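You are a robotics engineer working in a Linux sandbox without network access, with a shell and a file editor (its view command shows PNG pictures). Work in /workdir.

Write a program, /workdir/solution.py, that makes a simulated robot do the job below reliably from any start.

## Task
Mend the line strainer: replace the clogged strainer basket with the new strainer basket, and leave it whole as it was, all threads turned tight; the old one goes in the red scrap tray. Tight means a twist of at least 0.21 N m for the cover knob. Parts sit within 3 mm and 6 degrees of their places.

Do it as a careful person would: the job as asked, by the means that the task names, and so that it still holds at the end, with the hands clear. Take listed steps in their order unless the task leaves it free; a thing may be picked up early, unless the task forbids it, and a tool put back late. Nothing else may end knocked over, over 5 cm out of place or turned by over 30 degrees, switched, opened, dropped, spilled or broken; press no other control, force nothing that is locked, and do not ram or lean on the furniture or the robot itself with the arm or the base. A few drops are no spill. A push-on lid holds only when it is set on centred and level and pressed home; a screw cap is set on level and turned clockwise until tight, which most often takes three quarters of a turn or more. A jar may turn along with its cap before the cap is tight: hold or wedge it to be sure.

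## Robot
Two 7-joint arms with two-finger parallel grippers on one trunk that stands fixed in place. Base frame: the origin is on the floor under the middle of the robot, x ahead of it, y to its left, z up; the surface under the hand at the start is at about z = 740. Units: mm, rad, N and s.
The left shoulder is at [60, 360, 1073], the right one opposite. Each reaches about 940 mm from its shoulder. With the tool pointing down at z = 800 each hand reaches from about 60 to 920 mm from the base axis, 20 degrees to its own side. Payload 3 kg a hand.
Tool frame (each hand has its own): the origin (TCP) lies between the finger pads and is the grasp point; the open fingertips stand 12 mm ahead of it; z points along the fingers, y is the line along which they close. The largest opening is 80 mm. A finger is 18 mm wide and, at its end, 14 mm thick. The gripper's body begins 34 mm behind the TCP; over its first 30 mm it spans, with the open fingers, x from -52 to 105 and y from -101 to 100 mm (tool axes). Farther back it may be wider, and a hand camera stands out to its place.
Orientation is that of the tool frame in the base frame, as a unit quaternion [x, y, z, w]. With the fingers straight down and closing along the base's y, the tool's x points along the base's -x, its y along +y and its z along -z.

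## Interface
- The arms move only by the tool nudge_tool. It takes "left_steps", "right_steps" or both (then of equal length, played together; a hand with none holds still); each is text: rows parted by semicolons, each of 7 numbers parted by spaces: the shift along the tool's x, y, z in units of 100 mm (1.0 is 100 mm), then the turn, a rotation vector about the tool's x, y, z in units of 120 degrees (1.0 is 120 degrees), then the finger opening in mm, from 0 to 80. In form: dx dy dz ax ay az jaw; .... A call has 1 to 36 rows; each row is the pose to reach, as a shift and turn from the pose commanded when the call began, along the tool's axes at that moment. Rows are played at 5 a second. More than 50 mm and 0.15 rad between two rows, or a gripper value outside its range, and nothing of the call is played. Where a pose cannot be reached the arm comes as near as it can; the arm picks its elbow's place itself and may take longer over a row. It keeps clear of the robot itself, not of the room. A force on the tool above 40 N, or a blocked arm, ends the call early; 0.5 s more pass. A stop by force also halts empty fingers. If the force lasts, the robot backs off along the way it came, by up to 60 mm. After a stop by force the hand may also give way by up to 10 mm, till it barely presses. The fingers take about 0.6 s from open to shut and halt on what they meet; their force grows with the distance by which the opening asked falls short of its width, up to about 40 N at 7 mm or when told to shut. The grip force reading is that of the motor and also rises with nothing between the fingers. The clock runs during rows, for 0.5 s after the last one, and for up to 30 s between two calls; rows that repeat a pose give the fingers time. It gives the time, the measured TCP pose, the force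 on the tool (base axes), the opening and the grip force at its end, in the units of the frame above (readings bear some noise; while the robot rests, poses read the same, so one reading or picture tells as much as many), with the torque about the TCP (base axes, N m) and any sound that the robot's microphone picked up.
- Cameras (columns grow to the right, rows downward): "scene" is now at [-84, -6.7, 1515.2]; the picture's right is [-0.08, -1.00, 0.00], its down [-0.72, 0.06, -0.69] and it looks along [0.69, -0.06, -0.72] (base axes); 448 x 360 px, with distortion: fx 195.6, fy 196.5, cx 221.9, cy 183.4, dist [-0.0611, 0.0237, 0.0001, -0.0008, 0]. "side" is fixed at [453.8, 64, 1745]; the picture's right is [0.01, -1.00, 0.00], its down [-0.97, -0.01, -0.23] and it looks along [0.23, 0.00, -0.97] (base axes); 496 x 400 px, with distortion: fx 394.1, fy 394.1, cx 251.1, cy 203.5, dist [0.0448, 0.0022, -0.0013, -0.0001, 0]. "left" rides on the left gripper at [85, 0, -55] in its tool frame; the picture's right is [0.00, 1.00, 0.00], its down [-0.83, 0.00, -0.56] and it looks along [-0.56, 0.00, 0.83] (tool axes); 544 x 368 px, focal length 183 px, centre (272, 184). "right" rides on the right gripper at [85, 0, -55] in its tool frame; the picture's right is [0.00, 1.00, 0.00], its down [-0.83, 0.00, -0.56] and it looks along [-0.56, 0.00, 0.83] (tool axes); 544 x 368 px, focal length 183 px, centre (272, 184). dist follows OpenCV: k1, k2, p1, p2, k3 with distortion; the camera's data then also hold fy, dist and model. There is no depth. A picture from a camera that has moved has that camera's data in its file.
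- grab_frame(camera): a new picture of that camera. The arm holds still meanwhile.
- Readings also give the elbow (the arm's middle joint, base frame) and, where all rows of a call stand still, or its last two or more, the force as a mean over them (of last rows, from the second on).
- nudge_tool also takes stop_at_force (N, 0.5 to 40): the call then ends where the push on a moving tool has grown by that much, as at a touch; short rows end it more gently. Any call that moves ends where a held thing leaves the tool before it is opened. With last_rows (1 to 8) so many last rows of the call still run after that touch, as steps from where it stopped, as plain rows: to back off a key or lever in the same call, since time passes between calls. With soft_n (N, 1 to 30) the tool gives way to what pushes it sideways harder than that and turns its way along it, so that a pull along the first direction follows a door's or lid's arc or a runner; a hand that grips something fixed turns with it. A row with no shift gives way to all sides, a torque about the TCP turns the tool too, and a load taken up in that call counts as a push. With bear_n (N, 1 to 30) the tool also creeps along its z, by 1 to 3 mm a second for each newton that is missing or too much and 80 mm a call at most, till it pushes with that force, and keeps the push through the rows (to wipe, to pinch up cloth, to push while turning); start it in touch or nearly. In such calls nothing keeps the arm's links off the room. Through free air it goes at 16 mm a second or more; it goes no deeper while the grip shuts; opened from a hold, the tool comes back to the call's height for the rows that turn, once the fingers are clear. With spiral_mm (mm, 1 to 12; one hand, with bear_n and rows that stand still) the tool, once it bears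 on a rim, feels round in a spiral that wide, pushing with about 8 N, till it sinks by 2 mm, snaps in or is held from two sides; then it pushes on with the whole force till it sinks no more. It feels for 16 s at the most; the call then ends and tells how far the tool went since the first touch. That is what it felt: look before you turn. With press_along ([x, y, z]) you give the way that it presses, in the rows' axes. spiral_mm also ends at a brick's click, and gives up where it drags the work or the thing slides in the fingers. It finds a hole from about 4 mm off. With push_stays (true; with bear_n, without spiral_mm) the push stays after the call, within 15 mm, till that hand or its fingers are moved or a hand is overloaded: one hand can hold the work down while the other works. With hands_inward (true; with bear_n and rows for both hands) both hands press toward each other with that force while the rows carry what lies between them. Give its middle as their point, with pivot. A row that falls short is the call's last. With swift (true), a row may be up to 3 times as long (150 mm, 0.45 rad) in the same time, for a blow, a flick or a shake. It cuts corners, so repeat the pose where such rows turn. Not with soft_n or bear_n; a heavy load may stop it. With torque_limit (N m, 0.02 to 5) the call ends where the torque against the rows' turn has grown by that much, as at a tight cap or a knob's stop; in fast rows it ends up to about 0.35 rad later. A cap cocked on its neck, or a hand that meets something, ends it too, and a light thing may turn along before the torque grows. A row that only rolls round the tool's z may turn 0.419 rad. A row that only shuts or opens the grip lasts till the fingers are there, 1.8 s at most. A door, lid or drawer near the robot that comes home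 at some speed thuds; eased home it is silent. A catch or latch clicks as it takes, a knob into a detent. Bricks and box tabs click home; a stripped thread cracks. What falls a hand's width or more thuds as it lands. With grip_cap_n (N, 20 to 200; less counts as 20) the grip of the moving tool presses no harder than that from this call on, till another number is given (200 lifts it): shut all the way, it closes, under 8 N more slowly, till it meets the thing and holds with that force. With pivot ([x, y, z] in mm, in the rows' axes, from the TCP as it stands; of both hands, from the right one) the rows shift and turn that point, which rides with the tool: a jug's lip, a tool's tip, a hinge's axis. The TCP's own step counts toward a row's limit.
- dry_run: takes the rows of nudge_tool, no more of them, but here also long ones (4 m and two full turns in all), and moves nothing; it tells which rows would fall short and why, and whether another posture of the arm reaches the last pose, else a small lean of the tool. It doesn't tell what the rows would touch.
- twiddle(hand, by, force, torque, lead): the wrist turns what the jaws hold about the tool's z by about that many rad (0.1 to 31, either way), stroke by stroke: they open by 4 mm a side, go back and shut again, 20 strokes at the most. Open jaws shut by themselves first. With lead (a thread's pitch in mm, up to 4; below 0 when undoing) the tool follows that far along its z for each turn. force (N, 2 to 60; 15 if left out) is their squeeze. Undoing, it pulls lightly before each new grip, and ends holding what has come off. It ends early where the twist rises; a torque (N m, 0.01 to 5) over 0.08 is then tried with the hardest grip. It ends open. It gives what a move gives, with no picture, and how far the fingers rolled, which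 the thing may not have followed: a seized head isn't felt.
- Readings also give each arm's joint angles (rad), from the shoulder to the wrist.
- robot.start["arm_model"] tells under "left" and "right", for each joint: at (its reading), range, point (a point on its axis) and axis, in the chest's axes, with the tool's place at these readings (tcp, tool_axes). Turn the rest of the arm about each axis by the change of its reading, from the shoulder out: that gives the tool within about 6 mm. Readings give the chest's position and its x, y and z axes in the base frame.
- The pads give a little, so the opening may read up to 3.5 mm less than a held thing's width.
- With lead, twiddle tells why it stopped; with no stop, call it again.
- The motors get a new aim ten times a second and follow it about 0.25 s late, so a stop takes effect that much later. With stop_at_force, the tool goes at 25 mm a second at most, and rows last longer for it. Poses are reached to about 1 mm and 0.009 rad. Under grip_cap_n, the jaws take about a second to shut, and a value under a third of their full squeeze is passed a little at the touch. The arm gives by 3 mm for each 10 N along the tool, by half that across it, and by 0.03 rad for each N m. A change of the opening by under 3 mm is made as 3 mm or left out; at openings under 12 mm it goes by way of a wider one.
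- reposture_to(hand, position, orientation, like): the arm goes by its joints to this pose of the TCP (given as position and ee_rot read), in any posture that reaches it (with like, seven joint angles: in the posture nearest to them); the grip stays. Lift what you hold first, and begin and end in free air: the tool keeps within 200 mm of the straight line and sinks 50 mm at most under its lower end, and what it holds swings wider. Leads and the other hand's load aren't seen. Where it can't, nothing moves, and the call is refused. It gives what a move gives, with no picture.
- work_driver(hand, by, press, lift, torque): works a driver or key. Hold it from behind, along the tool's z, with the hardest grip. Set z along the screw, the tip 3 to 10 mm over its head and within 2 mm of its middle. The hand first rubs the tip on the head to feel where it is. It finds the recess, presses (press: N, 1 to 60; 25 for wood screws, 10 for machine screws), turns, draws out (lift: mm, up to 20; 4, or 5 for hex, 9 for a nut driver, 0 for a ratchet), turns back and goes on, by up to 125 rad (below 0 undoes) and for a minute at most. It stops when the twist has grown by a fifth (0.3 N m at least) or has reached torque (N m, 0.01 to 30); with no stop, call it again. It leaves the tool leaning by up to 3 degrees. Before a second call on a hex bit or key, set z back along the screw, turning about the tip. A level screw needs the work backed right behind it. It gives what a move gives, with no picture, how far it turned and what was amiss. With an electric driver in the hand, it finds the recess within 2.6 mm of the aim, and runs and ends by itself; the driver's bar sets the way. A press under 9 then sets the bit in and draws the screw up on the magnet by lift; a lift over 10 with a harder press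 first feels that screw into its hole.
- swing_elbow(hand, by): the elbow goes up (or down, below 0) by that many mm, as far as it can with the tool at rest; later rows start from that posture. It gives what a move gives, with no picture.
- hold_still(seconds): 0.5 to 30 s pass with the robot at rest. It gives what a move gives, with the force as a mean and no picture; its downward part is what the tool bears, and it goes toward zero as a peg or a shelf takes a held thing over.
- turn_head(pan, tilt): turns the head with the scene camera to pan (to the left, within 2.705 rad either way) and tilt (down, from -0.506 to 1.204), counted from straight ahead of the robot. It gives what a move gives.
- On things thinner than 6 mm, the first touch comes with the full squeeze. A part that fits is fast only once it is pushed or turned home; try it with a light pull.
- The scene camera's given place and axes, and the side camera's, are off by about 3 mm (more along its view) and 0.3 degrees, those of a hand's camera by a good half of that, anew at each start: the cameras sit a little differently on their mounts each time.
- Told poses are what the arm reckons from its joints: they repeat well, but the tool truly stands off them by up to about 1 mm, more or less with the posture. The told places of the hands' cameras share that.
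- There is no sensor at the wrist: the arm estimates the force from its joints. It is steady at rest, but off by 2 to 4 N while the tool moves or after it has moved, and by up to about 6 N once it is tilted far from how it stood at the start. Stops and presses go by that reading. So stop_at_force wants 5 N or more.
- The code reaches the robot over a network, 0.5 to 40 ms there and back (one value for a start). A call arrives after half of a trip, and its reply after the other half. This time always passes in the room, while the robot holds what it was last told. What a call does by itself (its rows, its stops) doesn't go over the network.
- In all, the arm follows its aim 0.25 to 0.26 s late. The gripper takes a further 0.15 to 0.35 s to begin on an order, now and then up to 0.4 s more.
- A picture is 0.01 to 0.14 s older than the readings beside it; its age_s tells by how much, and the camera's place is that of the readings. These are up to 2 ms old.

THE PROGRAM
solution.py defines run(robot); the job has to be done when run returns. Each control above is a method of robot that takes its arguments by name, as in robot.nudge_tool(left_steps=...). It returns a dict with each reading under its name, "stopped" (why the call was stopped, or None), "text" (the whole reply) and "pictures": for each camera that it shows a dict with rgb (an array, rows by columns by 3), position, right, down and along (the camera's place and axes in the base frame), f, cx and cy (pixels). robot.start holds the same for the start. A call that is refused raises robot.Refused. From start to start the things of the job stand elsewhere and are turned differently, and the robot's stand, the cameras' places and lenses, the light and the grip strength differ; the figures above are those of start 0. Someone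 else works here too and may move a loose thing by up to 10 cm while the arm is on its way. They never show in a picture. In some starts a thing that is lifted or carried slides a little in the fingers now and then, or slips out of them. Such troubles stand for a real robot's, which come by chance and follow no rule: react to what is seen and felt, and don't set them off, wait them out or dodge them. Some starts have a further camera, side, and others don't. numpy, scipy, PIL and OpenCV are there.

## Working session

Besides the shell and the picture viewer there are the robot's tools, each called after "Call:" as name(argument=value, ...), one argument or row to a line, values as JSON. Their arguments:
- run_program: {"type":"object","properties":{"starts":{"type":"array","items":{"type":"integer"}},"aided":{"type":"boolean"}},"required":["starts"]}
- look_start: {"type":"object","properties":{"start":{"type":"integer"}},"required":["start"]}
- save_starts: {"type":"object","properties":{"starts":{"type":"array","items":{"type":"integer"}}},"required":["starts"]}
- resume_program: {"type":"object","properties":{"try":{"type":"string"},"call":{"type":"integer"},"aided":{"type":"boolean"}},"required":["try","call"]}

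Start 0 reads:
t: 0.0
left_position: [613.7, 244.9, 1038.9]
left_ee_rot: [0.0, 1.0, 0.0, 0.0]
left_force: [0.0, 0.0, 0.0]
left_torque: [0.0, 0.0, 0.0]
left_grip_width: 80.0
left_finger_force: 0.0
left_joint angles: [0.122, 0.084, 0.086, 2.049, -0.009, 1.007, 0.211]
left_elbow: [167.0, 339.9, 1381.0]
right_position: [592.6, -163.8, 1042.4]
right_ee_rot: [0.0, 1.0, 0.0, 0.0]
right_force: [0.0, 0.0, 0.0]
right_torque: [0.0, 0.0, 0.0]
right_grip_width: 80.0
right_finger_force: 0.1
right_joint angles: [0.264, 0.086, 0.093, 2.037, -0.009, 1.019, 0.36]
right_elbow: [163.0, -324.0, 1381.0]
chest position: [0.0, 0.1, 1073.0]
chest axes: [[1.0, -0.0002, 0.0], [0.0002, 1.0, 0.0], [0.0, 0.0, 1.0]]
head pan, tilt: [-0.084, 0.808]
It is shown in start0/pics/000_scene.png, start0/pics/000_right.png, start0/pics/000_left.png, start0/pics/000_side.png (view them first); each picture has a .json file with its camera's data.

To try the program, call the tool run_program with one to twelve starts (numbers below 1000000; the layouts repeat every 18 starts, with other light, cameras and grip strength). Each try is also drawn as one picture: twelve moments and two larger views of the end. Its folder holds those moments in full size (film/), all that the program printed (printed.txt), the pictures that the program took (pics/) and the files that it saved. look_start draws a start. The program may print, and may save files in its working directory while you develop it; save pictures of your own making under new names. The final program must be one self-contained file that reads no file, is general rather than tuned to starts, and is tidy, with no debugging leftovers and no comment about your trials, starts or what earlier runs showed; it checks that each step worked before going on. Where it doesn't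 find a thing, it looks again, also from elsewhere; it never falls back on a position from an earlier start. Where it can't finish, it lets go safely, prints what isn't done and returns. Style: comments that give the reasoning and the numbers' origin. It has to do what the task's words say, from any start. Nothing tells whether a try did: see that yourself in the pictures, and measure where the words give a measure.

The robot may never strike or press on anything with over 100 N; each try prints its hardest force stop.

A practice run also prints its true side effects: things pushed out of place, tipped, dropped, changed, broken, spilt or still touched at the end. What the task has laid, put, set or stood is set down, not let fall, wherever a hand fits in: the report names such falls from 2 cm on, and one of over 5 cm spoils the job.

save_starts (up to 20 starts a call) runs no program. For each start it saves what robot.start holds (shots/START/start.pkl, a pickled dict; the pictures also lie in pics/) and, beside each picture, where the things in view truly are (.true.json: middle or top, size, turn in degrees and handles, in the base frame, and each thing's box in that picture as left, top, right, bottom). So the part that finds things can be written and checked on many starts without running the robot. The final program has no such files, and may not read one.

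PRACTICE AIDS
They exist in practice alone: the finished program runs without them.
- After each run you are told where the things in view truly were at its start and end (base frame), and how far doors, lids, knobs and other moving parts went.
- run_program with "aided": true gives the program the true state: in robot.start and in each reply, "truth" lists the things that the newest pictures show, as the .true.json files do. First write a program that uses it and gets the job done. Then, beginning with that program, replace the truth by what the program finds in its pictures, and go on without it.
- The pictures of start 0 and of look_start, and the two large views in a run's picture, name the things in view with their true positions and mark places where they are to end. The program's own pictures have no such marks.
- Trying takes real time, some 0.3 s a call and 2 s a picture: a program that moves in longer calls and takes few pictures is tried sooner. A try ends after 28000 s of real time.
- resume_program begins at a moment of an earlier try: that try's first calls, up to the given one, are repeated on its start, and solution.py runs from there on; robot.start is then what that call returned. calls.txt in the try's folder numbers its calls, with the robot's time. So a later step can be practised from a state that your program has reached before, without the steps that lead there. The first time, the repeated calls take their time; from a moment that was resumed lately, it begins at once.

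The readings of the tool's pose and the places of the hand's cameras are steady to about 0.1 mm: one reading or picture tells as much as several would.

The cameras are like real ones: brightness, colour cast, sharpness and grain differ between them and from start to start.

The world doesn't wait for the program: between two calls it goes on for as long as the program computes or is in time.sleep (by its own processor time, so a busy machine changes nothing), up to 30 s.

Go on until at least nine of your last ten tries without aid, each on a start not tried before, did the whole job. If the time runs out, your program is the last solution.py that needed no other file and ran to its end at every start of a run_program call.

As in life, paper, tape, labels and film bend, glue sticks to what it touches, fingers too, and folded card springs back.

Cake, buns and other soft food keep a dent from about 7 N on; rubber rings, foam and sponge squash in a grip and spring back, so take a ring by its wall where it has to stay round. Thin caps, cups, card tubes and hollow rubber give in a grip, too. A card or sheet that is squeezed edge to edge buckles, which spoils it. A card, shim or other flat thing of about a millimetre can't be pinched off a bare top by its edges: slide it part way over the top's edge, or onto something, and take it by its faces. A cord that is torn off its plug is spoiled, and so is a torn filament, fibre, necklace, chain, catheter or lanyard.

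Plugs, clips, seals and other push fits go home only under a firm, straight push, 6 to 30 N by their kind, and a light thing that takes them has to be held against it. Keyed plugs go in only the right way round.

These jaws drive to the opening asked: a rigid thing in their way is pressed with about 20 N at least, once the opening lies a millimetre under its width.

```bash
cd /workdir; ls -laR . | head -50; cat start0/pics/*.json; python3 -c "import cv2, scipy, numpy; print(cv2.__version__, scipy.__version__, numpy.__version__)"; nproc; free -g
```

```text
.:
total 16
drwxr-xr-x  4 agent agent 4096 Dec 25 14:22 .
drwxr-xr-x 22 root  root  4096 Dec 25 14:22 ..
drwxr-xr-x  2 agent agent 4096 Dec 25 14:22 pics
drwxr-xr-x  3 agent agent 4096 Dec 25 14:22 start0

./pics:
total 8
drwxr-xr-x 2 agent agent 4096 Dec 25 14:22 .
drwxr-xr-x 4 agent agent 4096 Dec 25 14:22 ..

./start0:
total 12
drwxr-xr-x 3 agent agent 4096 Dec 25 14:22 .
drwxr-xr-x 4 agent agent 4096 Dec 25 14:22 ..
drwxr-xr-x 2 agent agent 4096 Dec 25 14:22 pics

./start0/pics:
total 1084
drwxr-xr-x 2 agent agent   4096 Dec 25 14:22 .
drwxr-xr-x 3 agent agent   4096 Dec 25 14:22 ..
-rw-r--r-- 1 agent agent    193 Jan  1  1970 000_left.json
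-rw-r--r-- 1 agent agent 288076 Jan  1  1970 000_left.png
-rw-r--r-- 1 agent agent    196 Jan  1  1970 000_right.json
-rw-r--r-- 1 agent agent 238567 Jan  1  1970 000_right.png
-rw-r--r-- 1 agent agent    274 Jan  1  1970 000_scene.json
-rw-r--r-- 1 agent agent 239509 Jan  1  1970 000_scene.png
-rw-r--r-- 1 agent agent    273 Jan  1  1970 000_side.json
-rw-r--r-- 1 agent agent 310279 Jan  1  1970 000_side.png
{"position": [529.0, 246.0, 1093.4], "right": [0.0007, 1.0, -0.0002], "down": [0.826, -0.0005, 0.5636], "along": [0.5636, -0.0006, -0.826], "f": 182.7, "cx": 272.0, "cy": 184.0, "age_s": 0.041}{"position": [507.9, -164.2, 1097.2], "right": [0.0012, 1.0, -0.0001], "down": [0.8263, -0.0009, 0.5631], "along": [0.5631, -0.0007, -0.8263], "f": 182.7, "cx": 272.0, "cy": 184.0, "age_s": 0.019}{"position": [-84.0, -6.7, 1515.2], "right": [-0.0833, -0.9965, 0.0], "down": [-0.7199, 0.0602, -0.6915], "along": [0.6891, -0.0576, -0.7224], "f": 195.6, "cx": 221.9, "cy": 183.4, "fy": 196.5, "dist": [-0.0611, 0.0237, 0.0001, -0.0008, 0], "model": "radial", "age_s": 0.02}{"position": [453.8, 64.0, 1745.0], "right": [0.0105, -0.9999, 0.0], "down": [-0.9738, -0.0103, -0.2271], "along": [0.2271, 0.0024, -0.9739], "f": 394.1, "cx": 251.1, "cy": 203.5, "fy": 394.1, "dist": [0.0448, 0.0022, -0.0013, -0.0001, 0], "model": "radial", "age_s": 0.08}4.12.0 1.16.1 2.3.5
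2
               total        used        free      shared  buff/cache   available
Mem:               3           0           3           0           0           3
Swap:              0           0           0
```

View /workdir/start0/pics/000_scene.png

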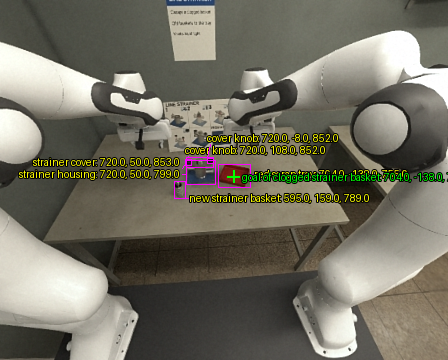

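View /workdir/start0/pics/000_right.png

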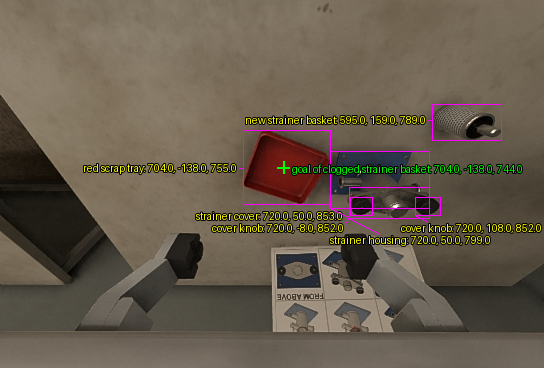

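View /workdir/start0/pics/000_left.png

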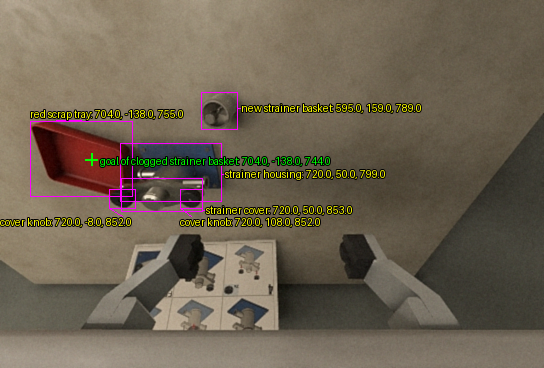

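View /workdir/start0/pics/000_side.png

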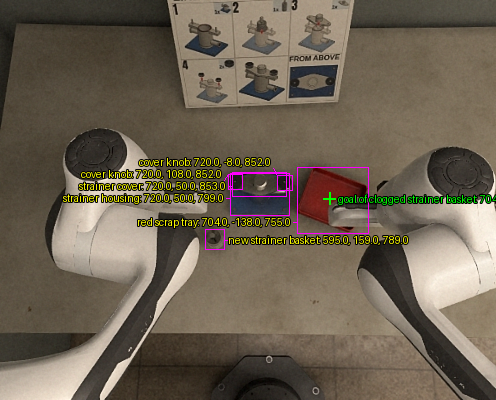

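Call:
save_starts(
  starts=[0,1,2,3,4,5,6,7,8,9,10,11,12,13,14,15,16,17],
)

```text
shots/0: start.pkl, pics/000_scene.true.json, pics/000_right.true.json, pics/000_left.true.json, pics/000_side.true.json
shots/1: start.pkl, pics/000_scene.true.json, pics/000_right.true.json, pics/000_left.true.json, pics/000_side.true.json
shots/2: start.pkl, pics/000_scene.true.json, pics/000_right.true.json, pics/000_left.true.json, pics/000_side.true.json
shots/3: start.pkl, pics/000_scene.true.json, pics/000_right.true.json, pics/000_left.true.json, pics/000_side.true.json
shots/4: start.pkl, pics/000_scene.true.json, pics/000_right.true.json, pics/000_left.true.json, pics/000_side.true.json
shots/5: start.pkl, pics/000_scene.true.json, pics/000_right.true.json, pics/000_left.true.json, pics/000_side.true.json
shots/6: start.pkl, pics/000_scene.true.json, pics/000_right.true.json, pics/000_left.true.json, pics/000_side.true.json
shots/7: start.pkl, pics/000_scene.true.json, pics/000_right.true.json, pics/000_left.true.json, pics/000_side.true.json
shots/8: start.pkl, pics/000_scene.true.json, pics/000_right.true.json, pics/000_left.true.json, pics/000_side.true.json
shots/9: start.pkl, pics/000_scene.true.json, pics/000_right.true.json, pics/000_left.true.json, pics/000_side.true.json
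shots/10: start.pkl, pics/000_scene.true.json, pics/000_right.true.json, pics/000_left.true.json, pics/000_side.true.json
shots/11: start.pkl, pics/000_scene.true.json, pics/000_right.true.json, pics/000_left.true.json, pics/000_side.true.json
shots/12: start.pkl, pics/000_scene.true.json, pics/000_right.true.json, pics/000_left.true.json, pics/000_side.true.json
shots/13: start.pkl, pics/000_scene.true.json, pics/000_right.true.json, pics/000_left.true.json, pics/000_side.true.json
shots/14: start.pkl, pics/000_scene.true.json, pics/000_right.true.json, pics/000_left.true.json, pics/000_side.true.json
shots/15: start.pkl, pics/000_scene.true.json, pics/000_right.true.json, pics/000_left.true.json, pics/000_side.true.json
shots/16: start.pkl, pics/000_scene.true.json, pics/000_right.true.json, pics/000_left.true.json, pics/000_side.true.json
shots/17: start.pkl, pics/000_scene.true.json, pics/000_right.true.json, pics/000_left.true.json, pics/000_side.true.json
```

```bash
cd /workdir; ls shots/0 shots/0/pics; cat shots/0/pics/000_right.true.json; echo; python3 -c "
import pickle
d=pickle.load(open('shots/0/start.pkl','rb'))
for k,v in d.items():
    if k=='pictures':
        for c,p in v.items(): print(c,{a:(b.shape if a=='rgb' else b) for a,b in p.items()})
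    else: print(k,':',v)
"
```

```text
shots/0:
pics
start.pkl

shots/0/pics:
000_left.json
000_left.png
000_left.true.json
000_right.json
000_right.png
000_right.true.json
000_scene.json
000_scene.png
000_scene.true.json
000_side.json
000_side.png
000_side.true.json
{"time_s": 0.0, "things": [{"name": "new strainer basket", "centre": [595.0, 159.0, 789.0], "size": [42.0, 42.0, 99.0], "yaw": 168.0, "tilt": 0, "foot_top_z": [740.0, 839.0], "box": [432, 104, 501, 140]}, {"name": "strainer cover", "centre": [720.0, 50.0, 853.0], "size": [142.0, 58.0, 34.0], "yaw": -90.0, "tilt": 0, "foot_top_z": [836.0, 870.0], "box": [349, 187, 429, 218]}, {"name": "cover knob", "centre": [720.0, 108.0, 852.0], "size": [32.0, 32.0, 18.0], "yaw": -90.0, "tilt": 0, "foot_top_z": [843.0, 861.0], "box": [415, 197, 440, 215]}, {"name": "cover knob", "centre": [720.0, -8.0, 852.0], "size": [32.0, 32.0, 18.0], "yaw": -90.0, "tilt": 0, "foot_top_z": [843.0, 861.0], "box": [350, 197, 372, 215]}, {"name": "red scrap tray", "top": [704.0, -138.0, 744.0], "size": [134.0, 114.0], "yaw": -111.0}, {"name": "red scrap tray", "centre": [704.0, -138.0, 755.0], "size": [150.0, 130.0, 30.0], "yaw": -111.0, "tilt": 0, "foot_top_z": [740.0, 770.0], "box": [243, 130, 330, 204]}, {"name": "strainer housing", "centre": [720.0, 50.0, 799.0], "size": [150.0, 110.0, 118.0], "yaw": -90.0, "tilt": 0, "foot_top_z": [740.0, 858.0], "box": [330, 151, 429, 208]}]}
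stopped : None
text : t: 0.0
left_position: [613.7, 244.9, 1038.9]
left_ee_rot: [0.0, 1.0, 0.0, 0.0]
left_force: [0.0, 0.0, 0.0]
left_torque: [0.0, 0.0, 0.0]
left_grip_width: 80.0
left_finger_force: 0.0
left_joint angles: [0.122, 0.084, 0.086, 2.049, -0.009, 1.007, 0.211]
left_elbow: [167.0, 339.9, 1381.0]
right_position: [592.6, -163.8, 1042.4]
right_ee_rot: [0.0, 1.0, 0.0, 0.0]
right_force: [0.0, 0.0, 0.0]
right_torque: [0.0, 0.0, 0.0]
right_grip_width: 80.0
right_finger_force: 0.1
right_joint angles: [0.264, 0.086, 0.093, 2.037, -0.009, 1.019, 0.36]
right_elbow: [163.0, -324.0, 1381.0]
chest position: [0.0, 0.1, 1073.0]
chest axes: [[1.0, -0.0002, 0.0], [0.0002, 1.0, 0.0], [0.0, 0.0, 1.0]]
head pan, tilt: [-0.084, 0.808]
t : 0.0
left_position : [613.7, 244.9, 1038.9]
left_ee_rot : [0.0, 1.0, 0.0, 0.0]
left_force : [0.0, 0.0, 0.0]
left_torque : [0.0, 0.0, 0.0]
left_grip_width : 80.0
left_finger_force : 0.0
left_joint angles : [0.122, 0.084, 0.086, 2.049, -0.009, 1.007, 0.211]
left_elbow : [167.0, 339.9, 1381.0]
right_position : [592.6, -163.8, 1042.4]
right_ee_rot : [0.0, 1.0, 0.0, 0.0]
right_force : [0.0, 0.0, 0.0]
right_torque : [0.0, 0.0, 0.0]
right_grip_width : 80.0
right_finger_force : 0.1
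right_joint angles : [0.264, 0.086, 0.093, 2.037, -0.009, 1.019, 0.36]
right_elbow : [163.0, -324.0, 1381.0]
chest position : [0.0, 0.1, 1073.0]
chest axes : [[1.0, -0.0002, 0.0], [0.0002, 1.0, 0.0], [0.0, 0.0, 1.0]]
head pan, tilt : [-0.084, 0.808]
scene {'position': array([ -84. ,   -6.7, 1515.2]), 'right': array([-0.0833, -0.9965,  0.    ]), 'down': array([-0.7199,  0.0602, -0.6915]), 'along': array([ 0.6891, -0.0576, -0.7224]), 'f': 195.6, 'cx': 221.9, 'cy': 183.4, 'fy': 196.5, 'dist': array([-0.0611,  0.0237,  0.0001, -0.0008,  0.    ]), 'model': 'radial', 'age_s': 0.02, 'rgb': (360, 448, 3)}
right {'position': array([ 507.9, -164.2, 1097.2]), 'right': array([ 1.2e-03,  1.0e+00, -1.0e-04]), 'down': array([ 0.8263, -0.0009,  0.5631]), 'along': array([ 5.631e-01, -7.000e-04, -8.263e-01]), 'f': 182.7, 'cx': 272.0, 'cy': 184.0, 'age_s': 0.019, 'rgb': (368, 544, 3)}
left {'position': array([ 529. ,  246. , 1093.4]), 'right': array([ 7.e-04,  1.e+00, -2.e-04]), 'down': array([ 8.260e-01, -5.000e-04,  5.636e-01]), 'along': array([ 5.636e-01, -6.000e-04, -8.260e-01]), 'f': 182.7, 'cx': 272.0, 'cy': 184.0, 'age_s': 0.041, 'rgb': (368, 544, 3)}
side {'position': array([ 453.8,   64. , 1745. ]), 'right': array([ 0.0105, -0.9999,  0.    ]), 'down': array([-0.9738, -0.0103, -0.2271]), 'along': array([ 0.2271,  0.0024, -0.9739]), 'f': 394.1, 'cx': 251.1, 'cy': 203.5, 'fy': 394.1, 'dist': array([ 0.0448,  0.0022, -0.0013, -0.0001,  0.    ]), 'model': 'radial', 'age_s': 0.08, 'rgb': (400, 496, 3)}
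arm_model : {'left': {'at': [0.12147, 0.0843, 0.085, 2.04954, -0.00855, 1.00775, 0.21066], 'range': [[-2.86234, 2.86234], [-1.72788, 1.72788], [-2.86234, 2.86234], [0.10472, 3.03687], [-2.86234, 2.86234], [-0.57596, 3.12414], [-3.64774, 2.07694]], 'point': [[60.0, 360.0, 0.0], [60.0, 360.0, 0.0], [86.4, 356.8, 314.9], [166.9, 339.9, 308.0], [527.7, 263.5, 172.9], [527.7, 263.5, 172.9], [613.8, 245.1, 65.9]], 'axis': [[0.0, 0.0, -1.0], [0.1211, 0.9926, 0.0], [-0.0836, 0.0102, -0.9964], [0.2046, 0.9788, -0.0071], [-0.8271, 0.1768, 0.5335], [0.2091, 0.9779, 0.0], [-0.0003, 0.0, 1.0]], 'slides': [False, False, False, False, False, False, False], 'tcp': [613.8, 245.1, -34.1], 'tool_axes': [[-1.0, 0.0001, -0.0003], [0.0001, 1.0, 0.0], [0.0003, 0.0, -1.0]]}, 'right': {'at': [0.2632, 0.08622, 0.09198, 2.03715, -0.00925, 1.0184, 0.35989], 'range': [[-2.86234, 2.86234], [-1.72788, 1.72788], [-2.86234, 2.86234], [0.10472, 3.03687], [-2.86234, 2.86234], [-0.57596, 3.12414], [-3.64774, 2.07694]], 'point': [[60.0, -360.0, 0.0], [60.0, -360.0, 0.0], [86.3, -352.9, 314.8], [163.3, -324.3, 307.7], [510.1, -194.7, 176.6], [510.1, -194.7, 176.6], [592.5, -163.7, 69.6]], 'axis': [[0.0, 0.0, 1.0], [-0.2601, 0.9656, 0.0], [0.0832, 0.0224, 0.9963], [-0.3475, 0.9377, 0.0079], [0.7969, 0.2997, -0.5245], [-0.352, 0.936, 0.0], [0.0001, 0.0001, -1.0]], 'slides': [False, False, False, False, False, False, False], 'tcp': [592.5, -163.7, -30.4], 'tool_axes': [[-1.0, 0.0001, -0.0001], [0.0001, 1.0, 0.0001], [0.0001, 0.0001, -1.0]]}}
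```

```bash
cd /workdir; python3 -c "
import json,glob,pickle
for s in range(18):
    d=pickle.load(open(f'shots/{s}/start.pkl','rb'))
    print('---',s,list(d['pictures']),d['left_position'],d['right_position'])
    seen={}
    for f in glob.glob(f'shots/{s}/pics/*.true.json'):
        t=json.load(open(f))
        for o in (t if isinstance(t,list) else t.get('things',t)):
            o=dict(o); o.pop('box',None)
            seen[json.dumps(o)]=1
    for k in sorted(seen): print(k)
" | head -170
```

```text
--- 0 ['scene', 'right', 'left', 'side'] [613.7, 244.9, 1038.9] [592.6, -163.8, 1042.4]
{"name": "cover knob", "centre": [720.0, -8.0, 852.0], "size": [32.0, 32.0, 18.0], "yaw": -90.0, "tilt": 0, "foot_top_z": [843.0, 861.0]}
{"name": "cover knob", "centre": [720.0, 108.0, 852.0], "size": [32.0, 32.0, 18.0], "yaw": -90.0, "tilt": 0, "foot_top_z": [843.0, 861.0]}
{"name": "new strainer basket", "centre": [595.0, 159.0, 789.0], "size": [42.0, 42.0, 99.0], "yaw": 168.0, "tilt": 0, "foot_top_z": [740.0, 839.0]}
{"name": "red scrap tray", "centre": [704.0, -138.0, 755.0], "size": [150.0, 130.0, 30.0], "yaw": -111.0, "tilt": 0, "foot_top_z": [740.0, 770.0]}
{"name": "red scrap tray", "top": [704.0, -138.0, 744.0], "size": [134.0, 114.0], "yaw": -111.0}
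{"name": "strainer cover", "centre": [720.0, 50.0, 853.0], "size": [142.0, 58.0, 34.0], "yaw": -90.0, "tilt": 0, "foot_top_z": [836.0, 870.0]}
{"name": "strainer housing", "centre": [720.0, 50.0, 799.0], "size": [150.0, 110.0, 118.0], "yaw": -90.0, "tilt": 0, "foot_top_z": [740.0, 858.0]}
--- 1 ['scene', 'right', 'left', 'side'] [515.4, 222.7, 1100.3] [499.1, -135.6, 1031.6]
{"name": "cover knob", "centre": [720.0, 158.0, 852.0], "size": [32.0, 32.0, 18.0], "yaw": -90.0, "tilt": 0, "foot_top_z": [843.0, 861.0]}
{"name": "cover knob", "centre": [720.0, 42.0, 852.0], "size": [32.0, 32.0, 18.0], "yaw": -90.0, "tilt": 0, "foot_top_z": [843.0, 861.0]}
{"name": "new strainer basket", "centre": [541.0, 130.0, 789.0], "size": [42.0, 42.0, 99.0], "yaw": 115.0, "tilt": 0, "foot_top_z": [740.0, 839.0]}
{"name": "red scrap tray", "centre": [610.0, -143.0, 755.0], "size": [150.0, 130.0, 30.0], "yaw": -117.0, "tilt": 0, "foot_top_z": [740.0, 770.0]}
{"name": "red scrap tray", "top": [610.0, -143.0, 744.0], "size": [134.0, 114.0], "yaw": -117.0}
{"name": "strainer cover", "centre": [720.0, 100.0, 853.0], "size": [142.0, 58.0, 34.0], "yaw": -90.0, "tilt": 0, "foot_top_z": [836.0, 870.0]}
{"name": "strainer housing", "centre": [720.0, 100.0, 799.0], "size": [150.0, 110.0, 118.0], "yaw": -90.0, "tilt": 0, "foot_top_z": [740.0, 858.0]}
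--- 2 ['scene', 'right', 'left', 'side'] [546.0, 354.1, 1016.1] [544.4, -158.2, 1120.0]
{"name": "cover knob", "centre": [770.0, 208.0, 852.0], "size": [32.0, 32.0, 18.0], "yaw": -90.0, "tilt": 0, "foot_top_z": [843.0, 861.0]}
{"name": "cover knob", "centre": [770.0, 92.0, 852.0], "size": [32.0, 32.0, 18.0], "yaw": -90.0, "tilt": 0, "foot_top_z": [843.0, 861.0]}
{"name": "new strainer basket", "centre": [577.0, 142.0, 789.0], "size": [42.0, 42.0, 99.0], "yaw": 175.0, "tilt": 0, "foot_top_z": [740.0, 839.0]}
{"name": "red scrap tray", "centre": [642.0, -65.0, 755.0], "size": [150.0, 130.0, 30.0], "yaw": -59.0, "tilt": 0, "foot_top_z": [740.0, 770.0]}
{"name": "red scrap tray", "top": [642.0, -65.0, 744.0], "size": [134.0, 114.0], "yaw": -59.0}
{"name": "strainer cover", "centre": [770.0, 150.0, 853.0], "size": [142.0, 58.0, 34.0], "yaw": -90.0, "tilt": 0, "foot_top_z": [836.0, 870.0]}
{"name": "strainer housing", "centre": [770.0, 150.0, 799.0], "size": [150.0, 110.0, 118.0], "yaw": -90.0, "tilt": 0, "foot_top_z": [740.0, 858.0]}
--- 3 ['scene', 'right', 'left', 'side'] [634.8, 285.5, 1057.5] [563.3, -238.6, 1106.6]
{"name": "cover knob", "centre": [720.0, -8.0, 852.0], "size": [32.0, 32.0, 18.0], "yaw": -90.0, "tilt": 0, "foot_top_z": [843.0, 861.0]}
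{"name": "cover knob", "centre": [720.0, 108.0, 852.0], "size": [32.0, 32.0, 18.0], "yaw": -90.0, "tilt": 0, "foot_top_z": [843.0, 861.0]}
{"name": "new strainer basket", "centre": [843.0, 272.0, 789.0], "size": [42.0, 42.0, 99.0], "yaw": 7.0, "tilt": 0, "foot_top_z": [740.0, 839.0]}
{"name": "red scrap tray", "centre": [614.0, -164.0, 755.0], "size": [150.0, 130.0, 30.0], "yaw": -87.0, "tilt": 0, "foot_top_z": [740.0, 770.0]}
{"name": "red scrap tray", "top": [614.0, -164.0, 744.0], "size": [134.0, 114.0], "yaw": -87.0}
{"name": "strainer cover", "centre": [720.0, 50.0, 853.0], "size": [142.0, 58.0, 34.0], "yaw": -90.0, "tilt": 0, "foot_top_z": [836.0, 870.0]}
{"name": "strainer housing", "centre": [720.0, 50.0, 799.0], "size": [150.0, 110.0, 118.0], "yaw": -90.0, "tilt": 0, "foot_top_z": [740.0, 858.0]}
--- 4 ['scene', 'right', 'left', 'side'] [480.8, 221.4, 1037.6] [521.2, -165.6, 1072.0]
{"name": "cover knob", "centre": [720.0, -8.0, 852.0], "size": [32.0, 32.0, 18.0], "yaw": -90.0, "tilt": 0, "foot_top_z": [843.0, 861.0]}
{"name": "cover knob", "centre": [720.0, 108.0, 852.0], "size": [32.0, 32.0, 18.0], "yaw": -90.0, "tilt": 0, "foot_top_z": [843.0, 861.0]}
{"name": "new strainer basket", "centre": [626.0, 181.0, 789.0], "size": [42.0, 42.0, 99.0], "yaw": -79.0, "tilt": 0, "foot_top_z": [740.0, 839.0]}
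{"name": "red scrap tray", "centre": [721.0, -182.0, 755.0], "size": [150.0, 130.0, 30.0], "yaw": -119.0, "tilt": 0, "foot_top_z": [740.0, 770.0]}
{"name": "red scrap tray", "top": [721.0, -182.0, 744.0], "size": [134.0, 114.0], "yaw": -119.0}
{"name": "strainer cover", "centre": [720.0, 50.0, 853.0], "size": [142.0, 58.0, 34.0], "yaw": -90.0, "tilt": 0, "foot_top_z": [836.0, 870.0]}
{"name": "strainer housing", "centre": [720.0, 50.0, 799.0], "size": [150.0, 110.0, 118.0], "yaw": -90.0, "tilt": 0, "foot_top_z": [740.0, 858.0]}
--- 5 ['scene', 'right', 'left', 'side'] [626.6, 225.0, 1087.1] [506.2, -187.1, 1088.1]
{"name": "cover knob", "centre": [720.0, -8.0, 852.0], "size": [32.0, 32.0, 18.0], "yaw": -90.0, "tilt": 0, "foot_top_z": [843.0, 861.0]}
{"name": "cover knob", "centre": [720.0, 108.0, 852.0], "size": [32.0, 32.0, 18.0], "yaw": -90.0, "tilt": 0, "foot_top_z": [843.0, 861.0]}
{"name": "new strainer basket", "centre": [820.0, 144.0, 789.0], "size": [42.0, 42.0, 99.0], "yaw": -73.0, "tilt": 0, "foot_top_z": [740.0, 839.0]}
{"name": "red scrap tray", "centre": [662.0, -173.0, 755.0], "size": [150.0, 130.0, 30.0], "yaw": -81.0, "tilt": 0, "foot_top_z": [740.0, 770.0]}
{"name": "red scrap tray", "top": [662.0, -173.0, 744.0], "size": [134.0, 114.0], "yaw": -81.0}
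{"name": "strainer cover", "centre": [720.0, 50.0, 853.0], "size": [142.0, 58.0, 34.0], "yaw": -90.0, "tilt": 0, "foot_top_z": [836.0, 870.0]}
{"name": "strainer housing", "centre": [720.0, 50.0, 799.0], "size": [150.0, 110.0, 118.0], "yaw": -90.0, "tilt": 0, "foot_top_z": [740.0, 858.0]}
--- 6 ['scene', 'right', 'left', 'side'] [506.2, 222.9, 1122.1] [566.4, -182.5, 1070.4]
{"name": "cover knob", "centre": [720.0, -8.0, 852.0], "size": [32.0, 32.0, 18.0], "yaw": -90.0, "tilt": 0, "foot_top_z": [843.0, 861.0]}
{"name": "cover knob", "centre": [720.0, 108.0, 852.0], "size": [32.0, 32.0, 18.0], "yaw": -90.0, "tilt": 0, "foot_top_z": [843.0, 861.0]}
{"name": "new strainer basket", "centre": [665.0, 292.0, 789.0], "size": [42.0, 42.0, 99.0], "yaw": 10.0, "tilt": 0, "foot_top_z": [740.0, 839.0]}
{"name": "red scrap tray", "centre": [761.0, -146.0, 755.0], "size": [150.0, 130.0, 30.0], "yaw": -62.0, "tilt": 0, "foot_top_z": [740.0, 770.0]}
{"name": "red scrap tray", "top": [761.0, -146.0, 744.0], "size": [134.0, 114.0], "yaw": -62.0}
{"name": "strainer cover", "centre": [720.0, 50.0, 853.0], "size": [142.0, 58.0, 34.0], "yaw": -90.0, "tilt": 0, "foot_top_z": [836.0, 870.0]}
{"name": "strainer housing", "centre": [720.0, 50.0, 799.0], "size": [150.0, 110.0, 118.0], "yaw": -90.0, "tilt": 0, "foot_top_z": [740.0, 858.0]}
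--- 7 ['scene', 'right', 'left', 'side'] [618.1, 305.1, 1019.1] [582.6, -196.0, 1106.3]
{"name": "cover knob", "centre": [770.0, -8.0, 852.0], "size": [32.0, 32.0, 18.0], "yaw": -90.0, "tilt": 0, "foot_top_z": [843.0, 861.0]}
{"name": "cover knob", "centre": [770.0, 108.0, 852.0], "size": [32.0, 32.0, 18.0], "yaw": -90.0, "tilt": 0, "foot_top_z": [843.0, 861.0]}
{"name": "new strainer basket", "centre": [908.0, 157.0, 789.0], "size": [42.0, 42.0, 99.0], "yaw": -90.0, "tilt": 0, "foot_top_z": [740.0, 839.0]}
{"name": "red scrap tray", "centre": [836.0, -140.0, 755.0], "size": [150.0, 130.0, 30.0], "yaw": -83.0, "tilt": 0, "foot_top_z": [740.0, 770.0]}
{"name": "red scrap tray", "top": [836.0, -140.0, 744.0], "size": [134.0, 114.0], "yaw": -83.0}
{"name": "strainer cover", "centre": [770.0, 50.0, 853.0], "size": [142.0, 58.0, 34.0], "yaw": -90.0, "tilt": 0, "foot_top_z": [836.0, 870.0]}
{"name": "strainer housing", "centre": [770.0, 50.0, 799.0], "size": [150.0, 110.0, 118.0], "yaw": -90.0, "tilt": 0, "foot_top_z": [740.0, 858.0]}
--- 8 ['scene', 'right', 'left', 'side'] [525.1, 220.5, 1122.1] [601.1, -257.2, 1115.9]
{"name": "cover knob", "centre": [720.0, -8.0, 852.0], "size": [32.0, 32.0, 18.0], "yaw": -90.0, "tilt": 0, "foot_top_z": [843.0, 861.0]}
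{"name": "cover knob", "centre": [720.0, 108.0, 852.0], "size": [32.0, 32.0, 18.0], "yaw": -90.0, "tilt": 0, "foot_top_z": [843.0, 861.0]}
{"name": "new strainer basket", "centre": [822.0, 230.0, 789.0], "size": [42.0, 42.0, 99.0], "yaw": 1.0, "tilt": 0, "foot_top_z": [740.0, 839.0]}
{"name": "red scrap tray", "centre": [746.0, -183.0, 755.0], "size": [150.0, 130.0, 30.0], "yaw": -106.0, "tilt": 0, "foot_top_z": [740.0, 770.0]}
{"name": "red scrap tray", "top": [746.0, -183.0, 744.0], "size": [134.0, 114.0], "yaw": -106.0}
{"name": "strainer cover", "centre": [720.0, 50.0, 853.0], "size": [142.0, 58.0, 34.0], "yaw": -90.0, "tilt": 0, "foot_top_z": [836.0, 870.0]}
{"name": "strainer housing", "centre": [720.0, 50.0, 799.0], "size": [150.0, 110.0, 118.0], "yaw": -90.0, "tilt": 0, "foot_top_z": [740.0, 858.0]}
--- 9 ['scene', 'right', 'left', 'side'] [550.8, 307.6, 1017.9] [591.6, -238.2, 1110.0]
{"name": "cover knob", "centre": [720.0, -8.0, 852.0], "size": [32.0, 32.0, 18.0], "yaw": -90.0, "tilt": 0, "foot_top_z": [843.0, 861.0]}
{"name": "cover knob", "centre": [720.0, 108.0, 852.0], "size": [32.0, 32.0, 18.0], "yaw": -90.0, "tilt": 0, "foot_top_z": [843.0, 861.0]}
{"name": "leaflet", "centre": [945.0, 192.0, 873.0], "size": [420.0, 193.0, 265.0], "yaw": -78.0, "tilt": 0, "foot_top_z": [740.0, 1005.0]}
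{"name": "new strainer basket", "centre": [579.0, 140.0, 789.0], "size": [42.0, 42.0, 99.0], "yaw": 78.0, "tilt": 0, "foot_top_z": [740.0, 839.0]}
{"name": "red scrap tray", "centre": [717.0, -183.0, 755.0], "size": [150.0, 130.0, 30.0], "yaw": -96.0, "tilt": 0, "foot_top_z": [740.0, 770.0]}
{"name": "red scrap tray", "top": [717.0, -183.0, 744.0], "size": [134.0, 114.0], "yaw": -96.0}
{"name": "strainer cover", "centre": [720.0, 50.0, 853.0], "size": [142.0, 58.0, 34.0], "yaw": -90.0, "tilt": 0, "foot_top_z": [836.0, 870.0]}
{"name": "strainer housing", "centre": [720.0, 50.0, 799.0], "size": [150.0, 110.0, 118.0], "yaw": -90.0, "tilt": 0, "foot_top_z": [740.0, 858.0]}
--- 10 ['scene', 'right', 'left', 'side'] [530.3, 241.8, 1041.4] [552.6, -233.8, 1022.1]
{"name": "cover knob", "centre": [720.0, -8.0, 852.0], "size": [32.0, 32.0, 18.0], "yaw": -90.0, "tilt": 0, "foot_top_z": [843.0, 861.0]}
{"name": "cover knob", "centre": [720.0, 108.0, 852.0], "size": [32.0, 32.0, 18.0], "yaw": -90.0, "tilt": 0, "foot_top_z": [843.0, 861.0]}
{"name": "new strainer basket", "centre": [703.0, 274.0, 789.0], "size": [42.0, 42.0, 99.0], "yaw": 92.0, "tilt": 0, "foot_top_z": [740.0, 839.0]}
{"name": "red scrap tray", "centre": [633.0, -167.0, 755.0], "size": [150.0, 130.0, 30.0], "yaw": -85.0, "tilt": 0, "foot_top_z": [740.0, 770.0]}
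{"name": "red scrap tray", "top": [633.0, -167.0, 744.0], "size": [134.0, 114.0], "yaw": -85.0}
{"name": "strainer cover", "centre": [720.0, 50.0, 853.0], "size": [142.0, 58.0, 34.0], "yaw": -90.0, "tilt": 0, "foot_top_z": [836.0, 870.0]}
{"name": "strainer housing", "centre": [720.0, 50.0, 799.0], "size": [150.0, 110.0, 118.0], "yaw": -90.0, "tilt": 0, "foot_top_z": [740.0, 858.0]}
--- 11 ['scene', 'right', 'left', 'side'] [548.1, 263.6, 1056.7] [578.8, -213.6, 1054.9]
{"name": "cover knob", "centre": [720.0, -8.0, 852.0], "size": [32.0, 32.0, 18.0], "yaw": -90.0, "tilt": 0, "foot_top_z": [843.0, 861.0]}
{"name": "cover knob", "centre": [720.0, 108.0, 852.0], "size": [32.0, 32.0, 18.0], "yaw": -90.0, "tilt": 0, "foot_top_z": [843.0, 861.0]}
{"name": "new strainer basket", "centre": [588.0, 53.0, 789.0], "size": [42.0, 42.0, 99.0], "yaw": 5.0, "tilt": 0, "foot_top_z": [740.0, 839.0]}
{"name": "red scrap tray", "centre": [708.0, -135.0, 755.0], "size": [150.0, 130.0, 30.0], "yaw": -96.0, "tilt": 0, "foot_top_z": [740.0, 770.0]}
{"name": "red scrap tray", "top": [708.0, -135.0, 744.0], "size": [134.0, 114.0], "yaw": -96.0}
{"name": "strainer cover", "centre": [720.0, 50.0, 853.0], "size": [142.0, 58.0, 34.0], "yaw": -90.0, "tilt": 0, "foot_top_z": [836.0, 870.0]}
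{"name": "strainer housing", "centre": [720.0, 50.0, 799.0], "size": [150.0, 110.0, 118.0], "yaw": -90.0, "tilt": 0, "foot_top_z": [740.0, 858.0]}
--- 12 ['scene', 'right', 'left', 'side'] [551.4, 359.0, 1102.1] [627.5, -279.6, 1062.2]
{"name": "cover knob", "centre": [770.0, 158.0, 852.0], "size": [32.0, 32.0, 18.0], "yaw": -90.0, "tilt": 0, "foot_top_z": [843.0, 861.0]}
{"name": "cover knob", "centre": [770.0, 42.0, 852.0], "size": [32.0, 32.0, 18.0], "yaw": -90.0, "tilt": 0, "foot_top_z": [843.0, 861.0]}
{"name": "new strainer basket", "centre": [649.0, 59.0, 789.0], "size": [42.0, 42.0, 99.0], "yaw": -154.0, "tilt": 0, "foot_top_z": [740.0, 839.0]}
{"name": "red scrap tray", "centre": [854.0, -129.0, 755.0], "size": [150.0, 130.0, 30.0], "yaw": -101.0, "tilt": 0, "foot_top_z": [740.0, 770.0]}
{"name": "red scrap tray", "top": [854.0, -129.0, 744.0], "size": [134.0, 114.0], "yaw": -101.0}
{"name": "strainer cover", "centre": [770.0, 100.0, 853.0], "size": [142.0, 58.0, 34.0], "yaw": -90.0, "tilt": 0, "foot_top_z": [836.0, 870.0]}
--- 13 ['scene', 'right', 'left', 'side'] [494.8, 200.0, 1075.9] [615.1, -281.7, 1051.8]
{"name": "cover knob", "centre": [770.0, -58.0, 852.0], "size": [32.0, 32.0, 18.0], "yaw": -90.0, "tilt": 0, "foot_top_z": [843.0, 861.0]}
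{"name": "cover knob", "centre": [770.0, 58.0, 852.0], "size": [32.0, 32.0, 18.0], "yaw": -90.0, "tilt": 0, "foot_top_z": [843.0, 861.0]}
{"name": "new strainer basket", "centre": [823.0, 193.0, 789.0], "size": [42.0, 42.0, 99.0], "yaw": -37.0, "tilt": 0, "foot_top_z": [740.0, 839.0]}
{"name": "red scrap tray", "centre": [763.0, -234.0, 755.0], "size": [150.0, 130.0, 30.0], "yaw": -125.0, "tilt": 0, "foot_top_z": [740.0, 770.0]}
{"name": "red scrap tray", "top": [763.0, -234.0, 744.0], "size": [134.0, 114.0], "yaw": -125.0}
{"name": "strainer cover", "centre": [770.0, 0.0, 853.0], "size": [142.0, 58.0, 34.0], "yaw": -90.0, "tilt": 0, "foot_top_z": [836.0, 870.0]}
{"name": "strainer housing", "centre": [770.0, 0.0, 799.0], "size": [150.0, 110.0, 118.0], "yaw": -90.0, "tilt": 0, "foot_top_z": [740.0, 858.0]}
--- 14 ['scene', 'right', 'left', 'side'] [403.0, 329.7, 1039.5] [521.1, -93.5, 1087.4]
{"name": "cover knob", "centre": [720.0, 208.0, 852.0], "size": [32.0, 32.0, 18.0], "yaw": -90.0, "tilt": 0, "foot_top_z": [843.0, 861.0]}
{"name": "cover knob", "centre": [720.0, 92.0, 852.0], "size": [32.0, 32.0, 18.0], "yaw": -90.0, "tilt": 0, "foot_top_z": [843.0, 861.0]}
{"name": "new strainer basket", "centre": [680.0, 279.0, 789.0], "size": [42.0, 42.0, 99.0], "yaw": 127.0, "tilt": 0, "foot_top_z": [740.0, 839.0]}
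{"name": "red scrap tray", "centre": [689.0, -63.0, 755.0], "size": [150.0, 130.0, 30.0], "yaw": -117.0, "tilt": 0, "foot_top_z": [740.0, 770.0]}
{"name": "red scrap tray", "top": [689.0, -63.0, 744.0], "size": [134.0, 114.0], "yaw": -117.0}
{"name": "strainer cover", "centre": [720.0, 150.0, 853.0], "size": [142.0, 58.0, 34.0], "yaw": -90.0, "tilt": 0, "foot_top_z": [836.0, 870.0]}
{"name": "strainer housing", "centre": [720.0, 150.0, 799.0], "size": [150.0, 110.0, 118.0], "yaw": -90.0, "tilt": 0, "foot_top_z": [740.0, 858.0]}
--- 15 ['scene', 'right', 'left', 'side'] [564.3, 252.1, 1039.7] [563.9, -264.3, 1089.4]
{"name": "cover knob", "centre": [720.0, -58.0, 852.0], "size": [32.0, 32.0, 18.0], "yaw": -90.0, "tilt": 0, "foot_top_z": [843.0, 861.0]}
{"name": "cover knob", "centre": [720.0, 58.0, 852.0], "size": [32.0, 32.0, 18.0], "yaw": -90.0, "tilt": 0, "foot_top_z": [843.0, 861.0]}
{"name": "new strainer basket", "centre": [618.0, 11.0, 789.0], "size": [42.0, 42.0, 99.0], "yaw": -114.0, "tilt": 0, "foot_top_z": [740.0, 839.0]}
{"name": "red scrap tray", "centre": [717.0, -205.0, 755.0], "size": [150.0, 130.0, 30.0], "yaw": -72.0, "tilt": 0, "foot_top_z": [740.0, 770.0]}
{"name": "red scrap tray", "top": [717.0, -205.0, 744.0], "size": [134.0, 114.0], "yaw": -72.0}
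{"name": "strainer cover", "centre": [720.0, 0.0, 853.0], "size": [142.0, 58.0, 34.0], "yaw": -90.0, "tilt": 0, "foot_top_z": [836.0, 870.0]}
{"name": "strainer housing", "centre": [720.0, 0.0, 799.0], "size": [150.0, 110.0, 118.0], "yaw": -90.0, "tilt": 0, "foot_top_z": [740.0, 858.0]}
--- 16 ['scene', 'right', 'left', 'side'] [518.7, 174.8, 1116.2] [603.2, -260.6, 1064.2]
{"name": "cover knob", "centre": [720.0, -8.0, 852.0], "size": [32.0, 32.0, 18.0], "yaw": -90.0, "tilt": 0, "foot_top_z": [843.0, 861.0]}
{"name": "cover knob", "centre": [720.0, 108.0, 852.0], "size": [32.0, 32.0, 18.0], "yaw": -90.0, "tilt": 0, "foot_top_z": [843.0, 861.0]}
{"name": "new strainer basket", "centre": [537.0, 43.0, 789.0], "size": [42.0, 42.0, 99.0], "yaw": 54.0, "tilt": 0, "foot_top_z": [740.0, 839.0]}
{"name": "red scrap tray", "centre": [794.0, -183.0, 755.0], "size": [150.0, 130.0, 30.0], "yaw": -86.0, "tilt": 0, "foot_top_z": [740.0, 770.0]}
{"name": "red scrap tray", "top": [794.0, -183.0, 744.0], "size": [134.0, 114.0], "yaw": -86.0}
{"name": "strainer cover", "centre": [720.0, 50.0, 853.0], "size": [142.0, 58.0, 34.0], "yaw": -90.0, "tilt": 0, "foot_top_z": [836.0, 870.0]}
{"name": "strainer housing", "centre": [720.0, 50.0, 799.0], "size": [150.0, 110.0, 118.0], "yaw": -90.0, "tilt": 0, "foot_top_z": [740.0, 858.0]}
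--- 17 ['scene', 'right', 'left', 'side'] [615.4, 211.8, 1067.4] [583.2, -266.4, 1054.7]
{"name": "cover knob", "centre": [720.0, -58.0, 852.0], "size": [32.0, 32.0, 18.0], "yaw": -90.0, "tilt": 0, "foot_top_z": [843.0, 861.0]}
{"name": "cover knob", "centre": [720.0, 58.0, 852.0], "size": [32.0, 32.0, 18.0], "yaw": -90.0, "tilt": 0, "foot_top_z": [843.0, 861.0]}
{"name": "new strainer basket", "centre": [850.0, 140.0, 789.0], "size": [42.0, 42.0, 99.0], "yaw": 130.0, "tilt": 0, "foot_top_z": [740.0, 839.0]}
{"name": "red scrap tray", "centre": [804.0, -234.0, 755.0], "size": [150.0, 130.0, 30.0], "yaw": -62.0, "tilt": 0, "foot_top_z": [740.0, 770.0]}
{"name": "red scrap tray", "top": [804.0, -234.0, 744.0], "size": [134.0, 114.0], "yaw": -62.0}
{"name": "strainer cover", "centre": [720.0, 0.0, 853.0], "size": [142.0, 58.0, 34.0], "yaw": -90.0, "tilt": 0, "foot_top_z": [836.0, 870.0]}
{"name": "strainer housing", "centre": [720.0, 0.0, 799.0], "size": [150.0, 110.0, 118.0], "yaw": -90.0, "tilt": 0, "foot_top_z": [740.0, 858.0]}
```

```bash
cd /workdir; mkdir -p v; cat > up.py <<'E'
import sys
from PIL import Image
def up(src,dst,box=None,k=3):
    im=Image.open(src).convert('RGB')
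    if box: im=im.crop(box)
    im=im.resize((im.width*k,im.height*k),Image.LANCZOS); im.save(dst)
if __name__=='__main__':
    a=sys.argv
    up(a[1],a[2],tuple(map(int,a[4].split(','))) if len(a)>4 else None,int(a[3]))
E
python3 up.py shots/0/pics/000_side.png v/a.png 6 150,0,380,260; python3 up.py shots/0/pics/000_right.png v/b.png 4 220,80,544,340
python3 -c "
from PIL import Image
for cam in ['side','scene','left','right']:
    ims=[Image.open(f'shots/{s}/pics/000_{cam}.png') for s in range(18)]
    print([i.size for i in ims])
    W,H=max(i.width for i in ims),max(i.height for i in ims)
    M=Image.new('RGB',(W*4,H*5))
    for i,im in enumerate(ims): M.paste(im,((i%4)*W,(i//4)*H))
    M.save(f'v/all_{cam}.png')
"
```

```text
[(496, 400), (496, 400), (496, 400), (496, 400), (496, 400), (496, 400), (496, 400), (496, 400), (496, 400), (496, 400), (496, 400), (496, 400), (496, 400), (496, 400), (496, 400), (496, 400), (496, 400), (496, 400)]
[(448, 360), (448, 360), (448, 360), (448, 360), (448, 360), (448, 360), (448, 360), (448, 360), (448, 360), (448, 360), (448, 360), (448, 360), (448, 360), (448, 360), (448, 360), (448, 360), (448, 360), (448, 360)]
[(544, 368), (544, 368), (544, 368), (544, 368), (544, 368), (544, 368), (544, 368), (544, 368), (544, 368), (544, 368), (544, 368), (544, 368), (544, 368), (544, 368), (544, 368), (544, 368), (544, 368), (544, 368)]
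[(544, 368), (544, 368), (544, 368), (544, 368), (544, 368), (544, 368), (544, 368), (544, 368), (544, 368), (544, 368), (544, 368), (544, 368), (544, 368), (544, 368), (544, 368), (544, 368), (544, 368), (544, 368)]
```

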